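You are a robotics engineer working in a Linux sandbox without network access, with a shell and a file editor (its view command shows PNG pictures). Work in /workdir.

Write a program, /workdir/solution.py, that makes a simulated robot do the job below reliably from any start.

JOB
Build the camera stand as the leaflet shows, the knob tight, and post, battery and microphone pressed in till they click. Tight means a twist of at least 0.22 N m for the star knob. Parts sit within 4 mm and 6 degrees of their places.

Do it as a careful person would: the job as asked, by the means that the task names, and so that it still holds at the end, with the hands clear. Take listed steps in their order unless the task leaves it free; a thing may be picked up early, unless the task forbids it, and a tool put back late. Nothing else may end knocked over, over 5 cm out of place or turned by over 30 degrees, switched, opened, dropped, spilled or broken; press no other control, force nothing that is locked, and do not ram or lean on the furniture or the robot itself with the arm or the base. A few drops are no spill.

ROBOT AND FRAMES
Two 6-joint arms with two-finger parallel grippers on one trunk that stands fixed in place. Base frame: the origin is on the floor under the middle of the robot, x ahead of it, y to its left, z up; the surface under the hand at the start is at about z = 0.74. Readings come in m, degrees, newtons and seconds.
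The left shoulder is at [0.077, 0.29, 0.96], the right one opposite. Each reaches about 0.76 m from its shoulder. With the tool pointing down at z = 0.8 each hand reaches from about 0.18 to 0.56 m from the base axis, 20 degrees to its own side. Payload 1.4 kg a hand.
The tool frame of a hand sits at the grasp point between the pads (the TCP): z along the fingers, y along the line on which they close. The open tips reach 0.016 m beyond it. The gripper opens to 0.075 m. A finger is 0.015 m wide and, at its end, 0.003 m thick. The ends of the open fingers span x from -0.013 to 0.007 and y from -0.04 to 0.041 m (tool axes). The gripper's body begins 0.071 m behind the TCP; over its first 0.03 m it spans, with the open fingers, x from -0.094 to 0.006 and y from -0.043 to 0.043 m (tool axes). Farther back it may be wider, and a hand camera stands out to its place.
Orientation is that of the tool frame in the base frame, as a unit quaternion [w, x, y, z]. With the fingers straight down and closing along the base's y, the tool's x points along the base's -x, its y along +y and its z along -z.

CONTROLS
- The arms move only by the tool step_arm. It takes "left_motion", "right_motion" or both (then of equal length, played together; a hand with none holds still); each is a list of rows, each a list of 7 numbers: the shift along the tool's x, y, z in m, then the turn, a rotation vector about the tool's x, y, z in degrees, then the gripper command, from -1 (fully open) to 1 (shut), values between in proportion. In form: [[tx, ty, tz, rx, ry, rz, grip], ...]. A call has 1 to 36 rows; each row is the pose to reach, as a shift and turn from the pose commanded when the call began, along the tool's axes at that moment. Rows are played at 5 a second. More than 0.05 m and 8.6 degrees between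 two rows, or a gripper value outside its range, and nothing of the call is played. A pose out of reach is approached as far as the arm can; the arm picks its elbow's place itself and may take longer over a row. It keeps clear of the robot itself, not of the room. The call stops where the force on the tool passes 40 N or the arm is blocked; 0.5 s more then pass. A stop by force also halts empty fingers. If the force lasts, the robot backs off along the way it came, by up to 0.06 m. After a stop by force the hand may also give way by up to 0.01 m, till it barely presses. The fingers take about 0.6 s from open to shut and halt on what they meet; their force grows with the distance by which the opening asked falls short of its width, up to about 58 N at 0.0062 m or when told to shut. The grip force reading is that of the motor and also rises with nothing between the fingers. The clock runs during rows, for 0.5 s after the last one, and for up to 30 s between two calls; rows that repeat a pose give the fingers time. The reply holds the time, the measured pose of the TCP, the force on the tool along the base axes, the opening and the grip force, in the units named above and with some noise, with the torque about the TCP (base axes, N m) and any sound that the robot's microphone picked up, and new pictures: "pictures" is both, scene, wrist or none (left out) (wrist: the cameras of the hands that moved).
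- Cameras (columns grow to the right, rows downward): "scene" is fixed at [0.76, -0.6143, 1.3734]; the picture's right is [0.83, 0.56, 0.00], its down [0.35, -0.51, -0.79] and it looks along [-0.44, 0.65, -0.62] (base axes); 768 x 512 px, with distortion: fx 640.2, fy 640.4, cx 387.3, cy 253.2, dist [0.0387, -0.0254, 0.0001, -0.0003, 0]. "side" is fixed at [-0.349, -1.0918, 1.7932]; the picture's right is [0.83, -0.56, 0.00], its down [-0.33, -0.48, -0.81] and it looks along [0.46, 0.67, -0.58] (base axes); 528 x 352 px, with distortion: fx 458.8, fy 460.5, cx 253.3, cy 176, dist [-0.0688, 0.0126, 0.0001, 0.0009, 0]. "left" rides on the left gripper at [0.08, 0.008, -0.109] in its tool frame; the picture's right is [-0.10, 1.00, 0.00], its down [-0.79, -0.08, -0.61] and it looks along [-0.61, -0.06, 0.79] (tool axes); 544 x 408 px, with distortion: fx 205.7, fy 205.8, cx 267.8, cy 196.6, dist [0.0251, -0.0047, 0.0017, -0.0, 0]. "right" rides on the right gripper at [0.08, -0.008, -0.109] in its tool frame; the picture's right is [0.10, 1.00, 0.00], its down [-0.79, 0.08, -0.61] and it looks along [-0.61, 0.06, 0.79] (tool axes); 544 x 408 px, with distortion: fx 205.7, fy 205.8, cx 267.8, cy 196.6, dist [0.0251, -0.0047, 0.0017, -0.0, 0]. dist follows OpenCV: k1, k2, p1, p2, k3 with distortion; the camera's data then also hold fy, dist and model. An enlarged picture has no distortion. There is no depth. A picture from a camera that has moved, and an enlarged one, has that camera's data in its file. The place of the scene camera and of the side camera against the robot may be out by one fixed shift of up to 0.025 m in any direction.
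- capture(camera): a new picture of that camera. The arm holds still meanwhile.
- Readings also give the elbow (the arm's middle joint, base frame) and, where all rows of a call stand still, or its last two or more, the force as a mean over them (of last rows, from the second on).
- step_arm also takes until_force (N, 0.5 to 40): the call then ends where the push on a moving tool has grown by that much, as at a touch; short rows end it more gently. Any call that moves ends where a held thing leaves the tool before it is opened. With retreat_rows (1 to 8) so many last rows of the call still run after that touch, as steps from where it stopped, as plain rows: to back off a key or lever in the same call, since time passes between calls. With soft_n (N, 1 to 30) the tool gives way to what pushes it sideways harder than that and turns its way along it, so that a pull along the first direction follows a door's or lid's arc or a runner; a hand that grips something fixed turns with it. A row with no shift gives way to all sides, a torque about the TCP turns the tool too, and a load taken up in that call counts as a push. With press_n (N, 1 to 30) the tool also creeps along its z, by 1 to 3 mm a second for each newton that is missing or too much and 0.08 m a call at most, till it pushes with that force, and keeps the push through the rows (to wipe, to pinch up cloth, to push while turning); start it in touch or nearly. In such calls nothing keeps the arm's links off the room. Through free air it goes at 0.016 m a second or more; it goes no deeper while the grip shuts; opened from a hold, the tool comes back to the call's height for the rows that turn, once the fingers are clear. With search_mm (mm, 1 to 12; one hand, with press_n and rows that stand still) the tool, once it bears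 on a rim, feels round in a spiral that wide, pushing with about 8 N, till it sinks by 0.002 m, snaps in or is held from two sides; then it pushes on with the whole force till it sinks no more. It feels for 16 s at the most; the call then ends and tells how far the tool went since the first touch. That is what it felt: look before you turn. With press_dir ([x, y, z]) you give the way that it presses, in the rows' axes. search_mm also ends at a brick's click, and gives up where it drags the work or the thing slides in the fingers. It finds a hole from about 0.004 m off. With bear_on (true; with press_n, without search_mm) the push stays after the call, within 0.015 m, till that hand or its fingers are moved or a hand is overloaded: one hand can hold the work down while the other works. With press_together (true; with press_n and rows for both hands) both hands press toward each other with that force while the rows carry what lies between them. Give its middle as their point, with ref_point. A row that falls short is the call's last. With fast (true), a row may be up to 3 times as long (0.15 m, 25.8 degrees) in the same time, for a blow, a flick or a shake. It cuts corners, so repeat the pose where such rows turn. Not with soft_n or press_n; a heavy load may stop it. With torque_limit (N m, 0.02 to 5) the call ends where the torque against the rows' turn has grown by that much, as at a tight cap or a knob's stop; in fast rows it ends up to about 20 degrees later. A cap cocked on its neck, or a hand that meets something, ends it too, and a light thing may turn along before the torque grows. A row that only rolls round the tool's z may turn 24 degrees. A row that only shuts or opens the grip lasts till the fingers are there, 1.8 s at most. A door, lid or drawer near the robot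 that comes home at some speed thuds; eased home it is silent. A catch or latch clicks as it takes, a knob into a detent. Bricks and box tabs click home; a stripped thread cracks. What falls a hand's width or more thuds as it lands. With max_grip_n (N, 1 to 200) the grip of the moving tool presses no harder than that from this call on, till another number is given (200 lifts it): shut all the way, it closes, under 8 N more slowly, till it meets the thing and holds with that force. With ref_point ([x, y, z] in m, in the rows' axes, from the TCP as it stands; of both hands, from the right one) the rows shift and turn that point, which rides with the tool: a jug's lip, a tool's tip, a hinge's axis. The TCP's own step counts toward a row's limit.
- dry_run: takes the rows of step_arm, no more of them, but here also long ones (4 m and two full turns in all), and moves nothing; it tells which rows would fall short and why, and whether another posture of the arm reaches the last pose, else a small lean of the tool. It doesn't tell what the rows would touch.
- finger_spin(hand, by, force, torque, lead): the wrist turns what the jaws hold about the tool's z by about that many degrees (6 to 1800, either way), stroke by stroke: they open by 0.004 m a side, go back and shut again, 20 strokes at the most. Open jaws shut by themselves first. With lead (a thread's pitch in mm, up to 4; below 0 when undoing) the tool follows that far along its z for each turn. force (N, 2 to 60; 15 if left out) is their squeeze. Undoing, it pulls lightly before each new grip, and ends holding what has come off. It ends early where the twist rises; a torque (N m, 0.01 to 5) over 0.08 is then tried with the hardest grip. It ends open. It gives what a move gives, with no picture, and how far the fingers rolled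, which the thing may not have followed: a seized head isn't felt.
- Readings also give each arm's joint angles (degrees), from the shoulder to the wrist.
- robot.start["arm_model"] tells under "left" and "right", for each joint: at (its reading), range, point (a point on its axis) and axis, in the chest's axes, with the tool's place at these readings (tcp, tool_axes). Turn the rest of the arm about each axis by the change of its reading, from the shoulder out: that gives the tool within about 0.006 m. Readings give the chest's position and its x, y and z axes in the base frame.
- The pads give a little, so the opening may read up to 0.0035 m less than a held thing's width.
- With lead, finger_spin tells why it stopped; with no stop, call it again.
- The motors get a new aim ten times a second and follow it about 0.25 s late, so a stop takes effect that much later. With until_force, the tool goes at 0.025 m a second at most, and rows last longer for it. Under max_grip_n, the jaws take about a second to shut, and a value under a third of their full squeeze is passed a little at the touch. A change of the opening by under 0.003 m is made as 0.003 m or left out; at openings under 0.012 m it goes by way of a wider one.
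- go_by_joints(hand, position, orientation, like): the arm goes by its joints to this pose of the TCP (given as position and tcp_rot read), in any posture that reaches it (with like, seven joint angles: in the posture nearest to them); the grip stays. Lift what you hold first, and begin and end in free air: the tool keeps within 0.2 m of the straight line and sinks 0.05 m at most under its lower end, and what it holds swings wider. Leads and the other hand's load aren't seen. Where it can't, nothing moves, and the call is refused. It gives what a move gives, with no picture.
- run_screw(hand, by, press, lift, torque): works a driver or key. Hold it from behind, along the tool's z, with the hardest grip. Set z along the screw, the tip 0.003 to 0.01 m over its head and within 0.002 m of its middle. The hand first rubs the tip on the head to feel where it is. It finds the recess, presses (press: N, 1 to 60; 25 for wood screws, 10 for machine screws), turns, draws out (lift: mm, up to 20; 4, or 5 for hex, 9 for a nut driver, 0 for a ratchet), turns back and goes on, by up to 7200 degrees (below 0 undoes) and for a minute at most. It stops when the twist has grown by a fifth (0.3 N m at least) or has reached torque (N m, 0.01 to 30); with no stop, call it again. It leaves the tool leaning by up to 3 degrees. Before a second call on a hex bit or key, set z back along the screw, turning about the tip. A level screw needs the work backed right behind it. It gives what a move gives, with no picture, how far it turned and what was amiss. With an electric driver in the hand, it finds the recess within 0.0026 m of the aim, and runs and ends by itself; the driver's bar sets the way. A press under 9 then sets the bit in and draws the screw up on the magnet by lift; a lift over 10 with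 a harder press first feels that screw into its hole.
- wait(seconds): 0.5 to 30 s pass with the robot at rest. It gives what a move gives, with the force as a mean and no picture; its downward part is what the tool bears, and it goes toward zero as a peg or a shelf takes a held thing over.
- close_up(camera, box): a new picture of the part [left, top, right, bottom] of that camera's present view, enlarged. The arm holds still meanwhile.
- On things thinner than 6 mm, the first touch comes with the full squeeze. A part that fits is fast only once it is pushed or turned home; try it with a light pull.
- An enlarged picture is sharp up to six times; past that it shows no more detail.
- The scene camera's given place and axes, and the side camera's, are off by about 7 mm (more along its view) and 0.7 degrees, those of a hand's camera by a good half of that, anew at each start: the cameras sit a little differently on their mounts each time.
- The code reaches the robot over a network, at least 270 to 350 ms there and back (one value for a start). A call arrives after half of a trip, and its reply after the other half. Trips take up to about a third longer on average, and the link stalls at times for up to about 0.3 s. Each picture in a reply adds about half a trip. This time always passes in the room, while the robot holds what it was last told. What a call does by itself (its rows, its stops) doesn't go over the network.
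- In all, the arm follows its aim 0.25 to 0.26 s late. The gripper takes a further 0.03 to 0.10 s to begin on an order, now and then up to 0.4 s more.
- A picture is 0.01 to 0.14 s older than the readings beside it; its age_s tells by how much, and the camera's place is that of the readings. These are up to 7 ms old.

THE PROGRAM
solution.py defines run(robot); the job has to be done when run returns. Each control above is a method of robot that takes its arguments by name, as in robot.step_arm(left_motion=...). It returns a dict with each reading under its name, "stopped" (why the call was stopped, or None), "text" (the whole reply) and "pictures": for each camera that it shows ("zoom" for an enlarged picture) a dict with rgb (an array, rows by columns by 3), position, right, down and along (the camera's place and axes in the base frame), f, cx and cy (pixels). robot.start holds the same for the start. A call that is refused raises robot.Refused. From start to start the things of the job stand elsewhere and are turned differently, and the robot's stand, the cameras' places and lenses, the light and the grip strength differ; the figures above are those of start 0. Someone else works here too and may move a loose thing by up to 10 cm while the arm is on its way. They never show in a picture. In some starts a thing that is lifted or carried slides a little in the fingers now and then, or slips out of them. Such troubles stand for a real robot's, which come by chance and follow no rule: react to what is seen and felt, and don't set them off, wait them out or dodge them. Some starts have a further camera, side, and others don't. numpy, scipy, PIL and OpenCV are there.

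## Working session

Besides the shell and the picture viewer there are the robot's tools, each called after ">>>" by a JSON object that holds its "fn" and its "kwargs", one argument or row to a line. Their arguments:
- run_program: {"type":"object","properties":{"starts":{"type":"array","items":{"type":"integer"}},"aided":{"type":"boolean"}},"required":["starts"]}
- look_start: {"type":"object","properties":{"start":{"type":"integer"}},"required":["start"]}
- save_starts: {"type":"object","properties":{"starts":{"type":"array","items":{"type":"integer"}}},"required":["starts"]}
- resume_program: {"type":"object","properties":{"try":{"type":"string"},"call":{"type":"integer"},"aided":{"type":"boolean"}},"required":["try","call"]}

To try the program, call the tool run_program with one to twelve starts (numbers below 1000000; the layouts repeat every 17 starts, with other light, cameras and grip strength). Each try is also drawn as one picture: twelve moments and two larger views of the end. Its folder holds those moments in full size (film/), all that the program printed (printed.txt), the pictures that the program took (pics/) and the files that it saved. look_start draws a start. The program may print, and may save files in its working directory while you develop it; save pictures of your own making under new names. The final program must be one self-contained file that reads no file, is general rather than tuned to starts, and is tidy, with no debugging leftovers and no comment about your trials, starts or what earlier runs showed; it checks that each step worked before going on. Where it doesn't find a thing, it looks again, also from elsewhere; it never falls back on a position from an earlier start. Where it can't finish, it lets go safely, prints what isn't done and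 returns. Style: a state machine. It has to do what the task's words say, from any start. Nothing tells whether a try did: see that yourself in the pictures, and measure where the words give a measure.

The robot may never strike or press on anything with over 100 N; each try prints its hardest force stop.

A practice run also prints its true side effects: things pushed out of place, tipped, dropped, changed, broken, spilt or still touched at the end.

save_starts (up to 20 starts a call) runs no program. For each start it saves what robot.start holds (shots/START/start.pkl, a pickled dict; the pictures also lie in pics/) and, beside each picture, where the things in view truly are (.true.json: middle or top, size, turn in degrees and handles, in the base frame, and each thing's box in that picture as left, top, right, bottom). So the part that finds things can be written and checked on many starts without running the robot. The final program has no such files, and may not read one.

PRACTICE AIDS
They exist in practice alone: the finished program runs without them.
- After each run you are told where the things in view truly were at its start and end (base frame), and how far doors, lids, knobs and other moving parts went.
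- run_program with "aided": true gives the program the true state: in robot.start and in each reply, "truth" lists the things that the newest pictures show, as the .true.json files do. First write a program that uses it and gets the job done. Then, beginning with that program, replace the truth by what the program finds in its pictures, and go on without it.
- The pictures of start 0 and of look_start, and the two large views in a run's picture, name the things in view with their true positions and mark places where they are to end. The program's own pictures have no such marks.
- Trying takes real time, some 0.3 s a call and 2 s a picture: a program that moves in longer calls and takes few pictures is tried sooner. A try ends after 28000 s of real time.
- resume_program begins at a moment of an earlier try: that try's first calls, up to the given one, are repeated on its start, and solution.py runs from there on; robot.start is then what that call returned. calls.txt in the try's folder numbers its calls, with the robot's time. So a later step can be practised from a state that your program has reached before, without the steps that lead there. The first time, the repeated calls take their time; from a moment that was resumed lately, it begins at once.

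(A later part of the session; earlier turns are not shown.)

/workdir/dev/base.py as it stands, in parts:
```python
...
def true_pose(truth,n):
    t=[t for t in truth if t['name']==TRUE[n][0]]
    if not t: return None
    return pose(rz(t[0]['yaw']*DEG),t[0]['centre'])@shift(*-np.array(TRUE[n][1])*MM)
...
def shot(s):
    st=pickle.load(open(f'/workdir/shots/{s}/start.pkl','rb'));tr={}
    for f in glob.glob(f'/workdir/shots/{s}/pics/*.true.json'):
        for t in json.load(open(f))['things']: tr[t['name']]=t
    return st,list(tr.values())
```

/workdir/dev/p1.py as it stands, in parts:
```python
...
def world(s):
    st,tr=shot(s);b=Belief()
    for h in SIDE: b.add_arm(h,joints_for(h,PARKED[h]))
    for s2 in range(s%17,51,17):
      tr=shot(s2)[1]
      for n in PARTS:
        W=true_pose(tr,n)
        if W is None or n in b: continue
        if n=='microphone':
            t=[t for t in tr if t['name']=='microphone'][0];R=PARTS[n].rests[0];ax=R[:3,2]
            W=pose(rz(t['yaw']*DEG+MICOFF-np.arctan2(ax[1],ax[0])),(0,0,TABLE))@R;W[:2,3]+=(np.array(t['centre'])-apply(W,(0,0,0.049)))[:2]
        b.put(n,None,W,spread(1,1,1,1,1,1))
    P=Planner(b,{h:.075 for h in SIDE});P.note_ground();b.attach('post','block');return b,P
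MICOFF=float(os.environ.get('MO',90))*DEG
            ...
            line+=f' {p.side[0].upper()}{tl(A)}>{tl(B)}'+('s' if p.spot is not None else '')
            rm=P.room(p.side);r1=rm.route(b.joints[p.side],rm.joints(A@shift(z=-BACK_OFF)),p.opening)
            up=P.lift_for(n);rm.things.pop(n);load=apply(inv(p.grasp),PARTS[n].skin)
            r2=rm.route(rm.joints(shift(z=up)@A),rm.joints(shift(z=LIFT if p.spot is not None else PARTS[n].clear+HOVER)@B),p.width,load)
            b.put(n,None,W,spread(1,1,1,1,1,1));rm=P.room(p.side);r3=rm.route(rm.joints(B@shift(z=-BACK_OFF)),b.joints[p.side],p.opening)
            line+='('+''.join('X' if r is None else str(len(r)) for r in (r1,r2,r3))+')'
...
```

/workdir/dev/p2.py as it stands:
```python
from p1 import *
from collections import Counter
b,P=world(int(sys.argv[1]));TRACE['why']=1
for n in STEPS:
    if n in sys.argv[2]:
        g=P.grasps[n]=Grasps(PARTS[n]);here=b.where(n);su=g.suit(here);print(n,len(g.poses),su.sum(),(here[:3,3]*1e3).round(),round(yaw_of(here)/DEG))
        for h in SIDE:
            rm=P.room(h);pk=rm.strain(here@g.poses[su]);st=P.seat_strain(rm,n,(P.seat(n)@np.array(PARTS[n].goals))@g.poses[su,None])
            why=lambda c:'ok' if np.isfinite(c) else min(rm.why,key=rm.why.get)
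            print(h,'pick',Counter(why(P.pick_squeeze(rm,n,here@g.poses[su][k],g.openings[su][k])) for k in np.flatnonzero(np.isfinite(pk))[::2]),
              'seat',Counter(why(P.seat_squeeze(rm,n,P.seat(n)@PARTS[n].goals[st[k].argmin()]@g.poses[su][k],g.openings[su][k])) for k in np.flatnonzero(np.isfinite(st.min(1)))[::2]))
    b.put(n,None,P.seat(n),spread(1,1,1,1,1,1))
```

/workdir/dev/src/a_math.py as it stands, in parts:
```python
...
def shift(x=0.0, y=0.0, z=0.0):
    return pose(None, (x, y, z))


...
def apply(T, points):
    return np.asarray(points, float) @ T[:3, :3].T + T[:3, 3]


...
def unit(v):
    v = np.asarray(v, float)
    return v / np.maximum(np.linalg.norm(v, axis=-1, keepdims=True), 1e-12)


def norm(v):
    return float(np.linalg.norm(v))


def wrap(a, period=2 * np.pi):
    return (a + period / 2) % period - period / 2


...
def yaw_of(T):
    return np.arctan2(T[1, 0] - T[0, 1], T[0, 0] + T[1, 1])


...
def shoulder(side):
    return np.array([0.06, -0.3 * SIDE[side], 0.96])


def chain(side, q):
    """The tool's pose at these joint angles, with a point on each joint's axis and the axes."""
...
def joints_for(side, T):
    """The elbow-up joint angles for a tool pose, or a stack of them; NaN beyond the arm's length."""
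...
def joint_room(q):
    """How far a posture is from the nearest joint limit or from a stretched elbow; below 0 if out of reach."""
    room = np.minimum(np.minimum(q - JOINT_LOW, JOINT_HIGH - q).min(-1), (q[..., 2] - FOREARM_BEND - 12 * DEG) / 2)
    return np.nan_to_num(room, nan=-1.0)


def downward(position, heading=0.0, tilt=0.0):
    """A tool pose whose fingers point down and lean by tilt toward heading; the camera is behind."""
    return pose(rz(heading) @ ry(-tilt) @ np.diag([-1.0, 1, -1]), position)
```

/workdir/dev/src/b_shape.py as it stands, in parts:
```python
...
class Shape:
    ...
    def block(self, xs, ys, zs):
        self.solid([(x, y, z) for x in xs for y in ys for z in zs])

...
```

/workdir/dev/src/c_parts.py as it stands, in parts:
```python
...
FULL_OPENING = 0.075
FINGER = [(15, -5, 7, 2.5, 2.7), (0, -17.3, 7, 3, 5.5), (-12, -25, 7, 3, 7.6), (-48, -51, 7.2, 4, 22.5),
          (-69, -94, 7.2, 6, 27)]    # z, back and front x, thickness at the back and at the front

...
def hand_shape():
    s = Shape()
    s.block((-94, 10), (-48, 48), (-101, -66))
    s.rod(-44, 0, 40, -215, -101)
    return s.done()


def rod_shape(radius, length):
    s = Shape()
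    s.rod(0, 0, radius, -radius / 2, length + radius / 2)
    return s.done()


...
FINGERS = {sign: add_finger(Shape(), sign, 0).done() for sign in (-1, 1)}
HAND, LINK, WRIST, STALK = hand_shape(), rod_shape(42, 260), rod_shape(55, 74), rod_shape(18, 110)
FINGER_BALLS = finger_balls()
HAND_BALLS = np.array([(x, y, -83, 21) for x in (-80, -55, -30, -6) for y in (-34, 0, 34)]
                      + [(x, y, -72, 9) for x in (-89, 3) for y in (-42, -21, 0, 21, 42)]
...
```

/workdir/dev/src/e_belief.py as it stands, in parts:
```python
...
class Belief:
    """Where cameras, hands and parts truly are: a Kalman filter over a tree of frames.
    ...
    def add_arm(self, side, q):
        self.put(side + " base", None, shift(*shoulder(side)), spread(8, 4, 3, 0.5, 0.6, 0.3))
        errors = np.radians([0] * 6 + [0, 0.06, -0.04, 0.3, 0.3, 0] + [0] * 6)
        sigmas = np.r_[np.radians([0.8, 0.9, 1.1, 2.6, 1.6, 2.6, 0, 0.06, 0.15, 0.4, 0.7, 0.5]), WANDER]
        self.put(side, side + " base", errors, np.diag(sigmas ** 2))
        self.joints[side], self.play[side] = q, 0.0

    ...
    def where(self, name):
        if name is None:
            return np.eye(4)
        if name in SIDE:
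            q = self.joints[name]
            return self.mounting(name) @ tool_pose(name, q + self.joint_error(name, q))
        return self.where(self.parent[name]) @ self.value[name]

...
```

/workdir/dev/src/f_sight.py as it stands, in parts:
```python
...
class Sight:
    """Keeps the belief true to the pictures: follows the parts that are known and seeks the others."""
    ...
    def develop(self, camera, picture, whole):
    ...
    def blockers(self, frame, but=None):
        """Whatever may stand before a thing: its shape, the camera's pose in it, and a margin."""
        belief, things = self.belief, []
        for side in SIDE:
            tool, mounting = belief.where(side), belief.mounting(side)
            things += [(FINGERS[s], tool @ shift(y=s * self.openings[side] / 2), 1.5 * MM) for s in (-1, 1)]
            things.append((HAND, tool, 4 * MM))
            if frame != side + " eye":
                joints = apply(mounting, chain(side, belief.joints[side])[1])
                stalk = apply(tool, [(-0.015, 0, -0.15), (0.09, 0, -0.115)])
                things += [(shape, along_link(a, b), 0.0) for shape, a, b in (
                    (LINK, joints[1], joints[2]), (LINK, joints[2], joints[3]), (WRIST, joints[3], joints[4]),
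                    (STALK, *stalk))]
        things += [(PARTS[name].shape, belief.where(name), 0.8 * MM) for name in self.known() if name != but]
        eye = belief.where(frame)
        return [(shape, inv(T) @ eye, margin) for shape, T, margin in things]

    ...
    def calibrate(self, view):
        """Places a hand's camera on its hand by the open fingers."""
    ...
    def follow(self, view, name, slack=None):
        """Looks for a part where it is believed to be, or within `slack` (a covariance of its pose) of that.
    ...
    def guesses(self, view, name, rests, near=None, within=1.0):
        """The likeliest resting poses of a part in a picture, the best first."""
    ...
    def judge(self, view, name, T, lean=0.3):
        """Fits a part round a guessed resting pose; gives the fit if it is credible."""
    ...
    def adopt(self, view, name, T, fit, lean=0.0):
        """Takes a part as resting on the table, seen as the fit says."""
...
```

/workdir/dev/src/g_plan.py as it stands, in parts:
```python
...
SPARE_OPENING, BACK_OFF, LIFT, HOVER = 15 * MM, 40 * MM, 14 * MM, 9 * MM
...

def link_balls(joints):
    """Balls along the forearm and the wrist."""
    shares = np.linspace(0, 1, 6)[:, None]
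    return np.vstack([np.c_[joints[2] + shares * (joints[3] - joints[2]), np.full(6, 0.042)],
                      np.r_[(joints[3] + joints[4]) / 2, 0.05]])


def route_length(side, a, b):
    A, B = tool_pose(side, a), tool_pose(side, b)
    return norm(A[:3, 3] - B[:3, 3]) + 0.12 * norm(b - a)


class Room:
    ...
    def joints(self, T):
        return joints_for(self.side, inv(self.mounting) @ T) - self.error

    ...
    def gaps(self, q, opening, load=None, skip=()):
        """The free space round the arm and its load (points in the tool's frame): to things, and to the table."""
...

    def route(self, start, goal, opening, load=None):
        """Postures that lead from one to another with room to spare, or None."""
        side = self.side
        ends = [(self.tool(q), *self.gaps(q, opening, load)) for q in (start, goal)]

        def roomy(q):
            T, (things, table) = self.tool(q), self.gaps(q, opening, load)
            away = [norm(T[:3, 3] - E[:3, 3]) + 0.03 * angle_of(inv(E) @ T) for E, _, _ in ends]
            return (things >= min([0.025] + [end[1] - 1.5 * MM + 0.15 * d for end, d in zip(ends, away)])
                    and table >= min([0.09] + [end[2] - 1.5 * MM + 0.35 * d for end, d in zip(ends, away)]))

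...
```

View /workdir/view/v.png

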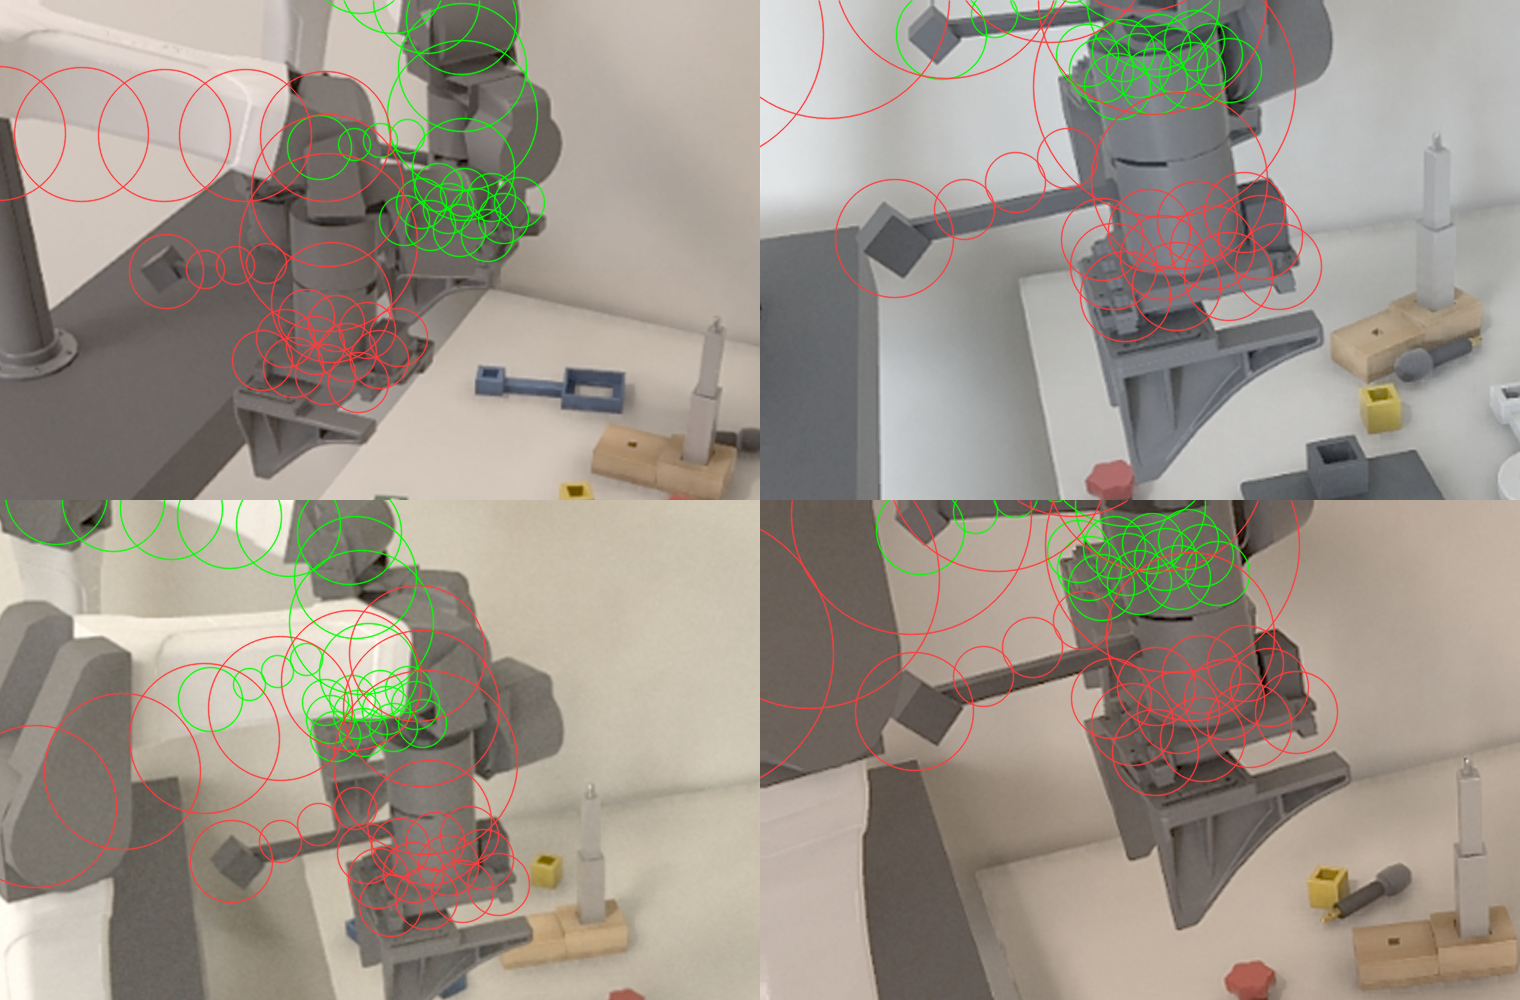

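```bash
cd /workdir/dev && python3 - <<'E'
s=open('src/c_parts.py').read()
i=s.index('HAND_BALLS = ')
s=s[:i]+'''HAND_BALLS = np.array([(x, y, -85, 16) for x in (-80, -55, -30, -8) for y in (-32, 0, 32)]
                      + [(x, y, -76, 6) for x in (-89, -45, 1) for y in (-40, -20, 0, 20, 40)]
                      + [(-44, 0, z, 32) for z in (-112, -140, -168, -195)] + [(-82, 0, -112, 20)]
                      + [(x, 0, -113, 10) for x in (5, 25, 45, 62)] + [(87, y, -117, 20) for y in (-7, 7)]) * MM
'''
s=s.replace("s.rod(-44, 0, 40, -215, -101)","s.rod(-44, 0, 34, -215, -101)\n    s.block((-96, -70), (-20, 20), (-128, -101))").replace("rod_shape(42, 260), rod_shape(55, 74), rod_shape(18, 110)","rod_shape(38, 260), rod_shape(48, 74), rod_shape(16, 105)")
s=s.replace("(-48, -51, 7.2, 4, 22.5),\n          (-69, -94, 7.2, 6, 27)]","(-48, -51, 7.2, 4, 22.5),\n          (-69, -94, 7.2, 6, 27)]")
open('src/c_parts.py','w').write(s)
s=open('src/f_sight.py').read().replace("[(-0.015, 0, -0.15), (0.09, 0, -0.115)]","[(-0.015, 0, -0.113), (0.09, 0, -0.115)]");open('src/f_sight.py','w').write(s)
s=open('src/g_plan.py').read()
i=s.index('def link_balls');j=s.index('def route_length')
s=s[:i]+'''def link_balls(joints):
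    """Balls along the forearm and the wrist."""
    forearm = joints[2] + np.linspace(0, 1, 8)[:, None] * (joints[3] - joints[2])
    link = unit(joints[4] - joints[3])
    outward = unit(np.cross(link, np.cross(joints[2] - joints[1], joints[3] - joints[2])))
    return np.c_[np.vstack([forearm, (joints[3] + joints[4]) / 2, joints[4] + 0.05 * outward]), np.full(10, 0.036)]


'''+s[j:]
s=s.replace('''    def route(self, start, goal''','''    def way_out(self, T, opening):
        """The tool pose backed off along the fingers till the hand is in the clear, as far as it reaches."""
        best = T
        for back in np.arange(0.02, 0.141, 0.01):
            q = self.joints(T @ shift(z=-back))
            things, table = self.gaps(q, opening) if joint_room(q) > 1.5 * DEG else (0, 0)
            if things < MM:
                break
            best = T @ shift(z=-back)
            if back > BACK_OFF and things > 0.025 and table > 0.045:
                break
        return best

    def route(self, start, goal''')
s=s.replace("end[1] - 1.5 * MM + 0.15 * d for","end[1] - 1.5 * MM + 0.15 * max(d - 0.03, 0) for")
open('src/g_plan.py','w').write(s)
s=open('p1.py').read()
s=s.replace("rm.joints(A@shift(z=-BACK_OFF))","rm.joints(rm.way_out(A,p.opening))").replace("rm.joints(B@shift(z=-BACK_OFF))","rm.joints(rm.way_out(B,p.opening))").replace("t['yaw']*DEG+MICOFF","t['yaw']*DEG+MICOFF")
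open('p1.py','w').write(s)
E
python3 - <<'E'
from base import *
q=joints_for('right',downward((.4,-.3,.8)));j=chain('right',q)[1];print(link_balls(j)[-1]-np.r_[j[4],0])
q=joints_for('left',downward((.4,.3,.8)));j=chain('left',q)[1];print(link_balls(j)[-1]-np.r_[j[4],0])
E
export OMP_NUM_THREADS=1 OPENBLAS_NUM_THREADS=1; (timeout 550 python3 p1.py 0,1,2,3,4,5,6,7,8 > o1.txt 2>&1 &) ; timeout 550 python3 p1.py 9,10,11,12,13,14,15,16 > o2.txt 2>&1; sleep 15; cat o1.txt o2.txt
```

```text
[0.05 0.   0.   0.04]
[0.05 0.   0.   0.04]
0 |post L15>15(131) 1s |lamp L38>38(122) 2s |spac L15>15(131) 1s |arm R23>23(231) 1s |knob L15>15(121) 1s |came R15>15(121) 1s |batt NONE 4s |micr L4>4s(131) R41>45(252) 3s
1 |post L22>22(121) 0s |lamp L15>15s(142) L8>8(121) 1s |spac L8>8(121) 1s |arm L8>8(121) 1s |knob L8>8(131) 0s |came R30>30(121) 1s |batt L22>22(221) 1s |micr L4>4s(121) R41>45(241) 2s
2 |post L45>45(122) 0s |lamp R30>30(231) 1s |spac R15>15(231) 1s |arm R8>8(121) 1s |knob NONE 0s |came R0>0s(121) R30>30(141) 1s |batt R30>30(121) 1s |micr NONE 0s
3 |post L30>30(121) 0s |lamp R38>38(121) 1s |spac L23>23(121) 1s |arm L30>30(131) 1s |knob L22>22(121) 1s |came R15>15(121) 1s |batt NONE 3s |micr R41>45(152) 1s
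4 |post L53>53(121) 0s |lamp L30>30s(131) R0>0(121) 1s |spac R30>30(121) 0s |arm L0>0s(131) R0>0(231) 1s |knob R45>45(321) 1s |came R8>8(1X1) 0s |batt R15>15(221) 1s |micr L33>52(141) 1s
5 |post L22>22(121) 0s |lamp R38>38s(121) R45>45(121) 1s |spac L38>38(121) 0s |arm L8>8(131) 1s |knob L22>22(131) 1s |came R38>38(121) 1s |batt R38>38(121) 1s |micr L41>41s(142) R41>45(131) 2s
6 |post L8>8(121) 0s |lamp L15>15(121) 1s |spac L8>8(132) 1s |arm L8>8(231) 1s |knob L15>15(121) 1s |came R15>15(121) 1s |batt R15>15(121) 0s |micr L3>3s(131) R41>45(251) 3s
7 |post L30>30(121) 0s |lamp R30>30(131) 1s |spac L30>30(121) 1s |arm L30>30(131) 1s |knob R30>30(221) 1s |came R8>8s(121) R22>22(141) 2s |batt R22>22(131) 1s |micr NONE 1s
9 |post L30>30(121) 1s |lamp L30>30(121) 2s |spac L15>15(121) 1s |arm R15>15s(141) L22>22(121) 2s |knob L15>15(131) 1s |came R38>38(121) 1s |batt R30>30(121) 1s |micr NONE 1s
10 |post L8>8(121) 0s |lamp R22>22(121) 0s |spac L15>15(121) 1s |arm R8>8(231) 1s |knob L15>15(121) 0s |came R8>8(121) 1s |batt R15>15(121) 1s |micr R4>4s(241) R41>45(222) 2s
11 |post R38>38(121) 0s |lamp R38>38s(131) R15>15(131) 1s |spac R53>53(121) 0s |arm R0>0(131) 0s |knob L8>8s(121) R8>8(121) 1s |came R8>8s(XX2) R15>15(131) 1s |batt R15>15(131) 0s |micr R41>45(232) 1s
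12 |post L30>30(121) 0s |lamp NONE 0s |spac L38>38(121) 0s |arm R30>30(121) 0s |knob R22>22(131) 0s |came R15>15(121) 1s |batt R15>15(131) 0s |micr L11>11s(141) R18>67(142) 3s
13 |post L30>30(121) 0s |lamp R30>30s(121) L38>38s(241) L15>15(121) 2s |spac L15>15(131) 0s |arm L15>15(131) 0s |knob L15>15(121) 1s |came R15>15(121) 0s |batt R22>22(121) 1s |micr NONE 1s
14 |post L30>30(121) 0s |lamp R0>0(121) 1s |spac L30>30(131) 1s |arm R8>8(131) 0s |knob R0>0(321) 1s |came R0>0s(131) R15>15(241) 2s |batt R15>15(131) 1s |micr R48>38(XXX) 1s
15 |post L30>30(121) 0s |lamp R45>45(121) 0s |spac L22>22(131) 0s |arm L22>22(131) 0s |knob L22>22(121) 0s |came R8>8s(141) R22>22(131) 2s |batt R22>22(131) 0s |micr NONE 0s
16 |post L0>0(X21) 0s |lamp L22>22(121) 0s |spac L22>22(131) 0s |arm L8>8(131) 0s |knob L8>8(121) 0s |came R15>15(121) 1s |batt R15>15(131) 1s |micr L3>3s(121) R41>45(XX1) 1s
```

```bash
cd /workdir/dev; export OMP_NUM_THREADS=1 OPENBLAS_NUM_THREADS=1; tail -1 o1.txt; for a in "0 battery" "3 battery" "2 knob,microphone" "12 lamp" "7 microphone" "9 microphone" "13 microphone" "15 microphone"; do echo "== $a"; python3 p2.py $a | sed 's/Counter//g'; done
```

```text
8 |post L30>30(121) 0s |lamp R30>30s(131) R38>38(121) 1s |spac NONE 1s |arm R38>38(131) 0s |knob L30>30(131) 1s |came R15>15(121) 1s |batt R22>22(131) 0s |micr L26>26s(121) R41>45(252) 2s
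== 0 battery
battery 4608 980 [ 591. -193.  740.] 155
left pick ({'table': 6}) seat ({'mate': 51, 'ok': 37, 'knob': 19})
right pick ({'slope': 47, 'lamp': 23, 'camera': 11, 'table': 6, 'arm': 6}) seat ({'ok': 289, 'reach': 45, 'camera': 15})
== 3 battery
battery 4608 980 [605.   7. 740.] -4
left pick ({'arm': 7, 'post': 6, 'spacer': 5, 'table': 5, 'knob': 4, 'plate': 1}) seat ({'ok': 38, 'knob': 19, 'mate': 11})
right pick ({'table': 17, 'knob': 8, 'post': 7, 'arm': 5, 'plate': 1, 'spacer': 1, 'camera': 1}) seat ({'ok': 247, 'reach': 29, 'camera': 10})
== 2 knob,microphone
knob 1152 456 [720. 242. 740.] 37
left pick ({'table': 6, 'slope': 6}) seat ({'ok': 48})
right pick () seat ({'ok': 201, 'reach': 18, 'slope': 6})
microphone 9288 234 [675. 186. 747.] 86
left pick () seat ({'ok': 15, 'table': 14, 'block': 9, 'lamp': 5, 'camera': 3, 'reach': 1})
right pick () seat ({'table': 22, 'camera': 8, 'lamp': 7, 'arm': 5, 'knob': 4, 'ok': 2})
== 12 lamp
lamp 1551 459 [623. -36. 740.] -85
left pick ({'table': 2, 'post': 1}) seat ({'ok': 27, 'post': 1})
right pick ({'post': 3, 'ok': 3, 'slope': 2, 'plate': 1}) seat ({'ok': 61, 'post': 1})
== 7 microphone
microphone 9288 234 [ 579. -123.  747.] -27
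left pick ({'battery': 7, 'camera': 6}) seat ({'lamp': 13, 'table': 11, 'block': 9, 'trunk': 8, 'ok': 6})
right pick ({'lamp': 14, 'arm': 11, 'table': 1}) seat ({'trunk': 12, 'arm': 8, 'camera': 8, 'table': 7, 'ok': 6, 'lamp': 3, 'plate': 2, 'knob': 1})
== 9 microphone
microphone 9288 234 [664. 251. 747.] -1
left pick ({'block': 16, 'table': 5}) seat ({'table': 13, 'camera': 8, 'plate': 5, 'lamp': 4})
right pick () seat ({'camera': 14, 'table': 14, 'arm': 13, 'lamp': 4, 'plate': 1})
== 13 microphone
microphone 9288 234 [589. 176. 747.] 7
left pick ({'block': 23, 'table': 5}) seat ({'lamp': 18, 'table': 7, 'camera': 7, 'plate': 5, 'arm': 3, 'knob': 2})
right pick ({'table': 4}) seat ({'table': 14, 'arm': 12, 'slope': 10, 'lamp': 5, 'plate': 5, 'camera': 4})
== 15 microphone
microphone 9288 234 [701. 150. 747.] -74
left pick () seat ({'table': 12, 'camera': 7, 'lamp': 5, 'plate': 1})
right pick () seat ({'table': 18, 'camera': 14, 'arm': 13, 'plate': 3, 'lamp': 2, 'spacer': 1})
```

```bash
cd /workdir/dev; cat > f4.py <<'E'
from base import *
class R: pass
out={}
for L in map(int,sys.argv[1].split(',')):
  best=None
  for s in range(L,51,17):
    st,tr=shot(s);rb=R();rb.start=st;b=Belief()
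    for h in SIDE: b.add_arm(h,np.radians(np.delete(st[h+'_joint angles'],2)))
    S=Sight(rb,b,{h:.075 for h in SIDE});V={c:S.develop(c,p,True) for c,p in st['pictures'].items()}
    for h in SIDE: S.calibrate(V[h])
    W=true_pose(tr,'microphone')
    if W is None: continue
    t=[t for t in tr if t['name']=='microphone'][0];c0=np.array(t['centre'])
    for m in ('plate','block','microphone'):
        for c in V:
            if m in b: S.follow(V[c],m);continue
            g=S.guesses(V[c],m,PARTS[m].rests[:1],*((c0,0.035) if m=='microphone' else ()));F=[(S.judge(V[c],m,T),T) for T in g];F=[f for f in F if f[0]]
            if F:
                f,T=max(F,key=lambda a:a[0].score)
                if m!='microphone': S.adopt(V[c],m,T,f)
                elif best is None or f.score>best[0]: A=b.where(V[c].frame)@f.pose;best=(f.score,np.degrees(np.arctan2(A[1,2],A[0,2])))
    if best and best[0]>.6: break
  d=[c0-shoulder(h) for h in SIDE];d=min(d,key=norm);print(L,c0,t['yaw'],t['tilt'],best and (round(best[0],2),round(best[1])),'dist %.3f'%norm(d[:2]),best and 'plug off radial %.0f'%np.degrees(wrap(best[1]*DEG+np.pi-np.arctan2(d[1],d[0]))),flush=True)
E
export OMP_NUM_THREADS=1 OPENBLAS_NUM_THREADS=1; (python3 f4.py 0,1,2,3,4,5,6,7,8 > o1.txt 2>&1 &) ; python3 f4.py 9,10,11,12,13,14,15,16 > o2.txt 2>&1; sleep 12; cat o1.txt o2.txt; python3 - <<'E'
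from p1 import *
for s in range(17):
    b,P=world(s);o=[]
    for n in STEPS[:-1]:
        c=apply(b.where(n),PARTS[n].shape.middle);d=min(norm((c-shoulder(h))[:2]) for h in SIDE)
        if d>.56: o.append(f'{n} {c[0]:.2f},{c[1]:.2f} d{d:.2f}')
    print(s,'plate',b.where('plate')[:2,3],round(yaw_of(b.where('plate'))/DEG),o)
E
```

```text
0 [0.26 0.17 0.75] -16.0 86 (0.71, -132) dist 0.233 plug off radial 81
1 [0.39 0.33 0.75] 81.0 86 (0.67, -163) dist 0.329 plug off radial 12
2 [0.67 0.14 0.75] 176.0 86 (0.75, -69) dist 0.633 plug off radial 126
3 [0.3  0.18 0.75] 156.0 86 (0.72, -89) dist 0.274 plug off radial 118
9 [0.61 0.25 0.75] 89.0 86 (0.7, -157) dist 0.557 plug off radial 28
10 [0.25 0.06 0.75] 122.0 86 (0.75, 5) dist 0.310 plug off radial -123
11 [0.54 0.07 0.75] 125.0 86 (0.71, 10) dist 0.534 plug off radial -144
12 [0.55 0.14 0.75] 64.0 86 (0.61, -53) dist 0.513 plug off radial 146
13 [0.54 0.17 0.75] 97.0 86 (0.62, -19) dist 0.498 plug off radial 176
14 [0.48 0.21 0.75] 132.0 86 (0.65, 16) dist 0.428 plug off radial -152
15 [0.69 0.2  0.75] 16.0 86 (0.74, -100) dist 0.636 plug off radial 89
16 [0.47 0.29 0.75] 94.0 86 (0.72, -23) dist 0.408 plug off radial 159
0 plate [ 0.41 -0.08] -85 ['lamp 0.60,-0.04 d0.60']
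1 plate [0.44 0.07] -89 []
2 plate [ 0.47 -0.06] 87 ['lamp 0.63,-0.05 d0.63', 'knob 0.72,0.24 d0.66']
3 plate [ 0.47 -0.08] -89 ['post 0.60,0.12 d0.57', 'lamp 0.65,-0.22 d0.59', 'battery 0.60,0.01 d0.62']
4 plate [ 0.4  -0.17] 77 ['lamp 0.59,-0.03 d0.60']
5 plate [0.48 0.04] -95 ['lamp 0.64,0.01 d0.65', 'spacer 0.68,0.17 d0.63']
6 plate [0.39 0.01] -85 ['lamp 0.55,0.00 d0.57']
7 plate [ 0.4  -0.04] 91 ['lamp 0.63,-0.12 d0.59']
8 plate [ 0.48 -0.06] -96 ['post 0.61,0.15 d0.57', 'lamp 0.65,-0.12 d0.62', 'spacer 0.65,0.07 d0.64']
9 plate [0.48 0.03] -90 ['post 0.63,0.30 d0.57', 'lamp 0.64,0.09 d0.62']
10 plate [ 0.38 -0.11] -84 []
11 plate [ 0.47 -0.15] 95 ['lamp 0.62,-0.07 d0.61']
12 plate [ 0.48 -0.11] -94 ['lamp 0.63,-0.11 d0.60']
13 plate [ 0.44 -0.02] -91 ['post 0.62,0.20 d0.57', 'lamp 0.61,-0.01 d0.62']
14 plate [ 0.37 -0.06] 92 []
15 plate [ 0.48 -0.03] -90 ['lamp 0.66,-0.01 d0.66']
16 plate [0.39 0.01] -87 []
```

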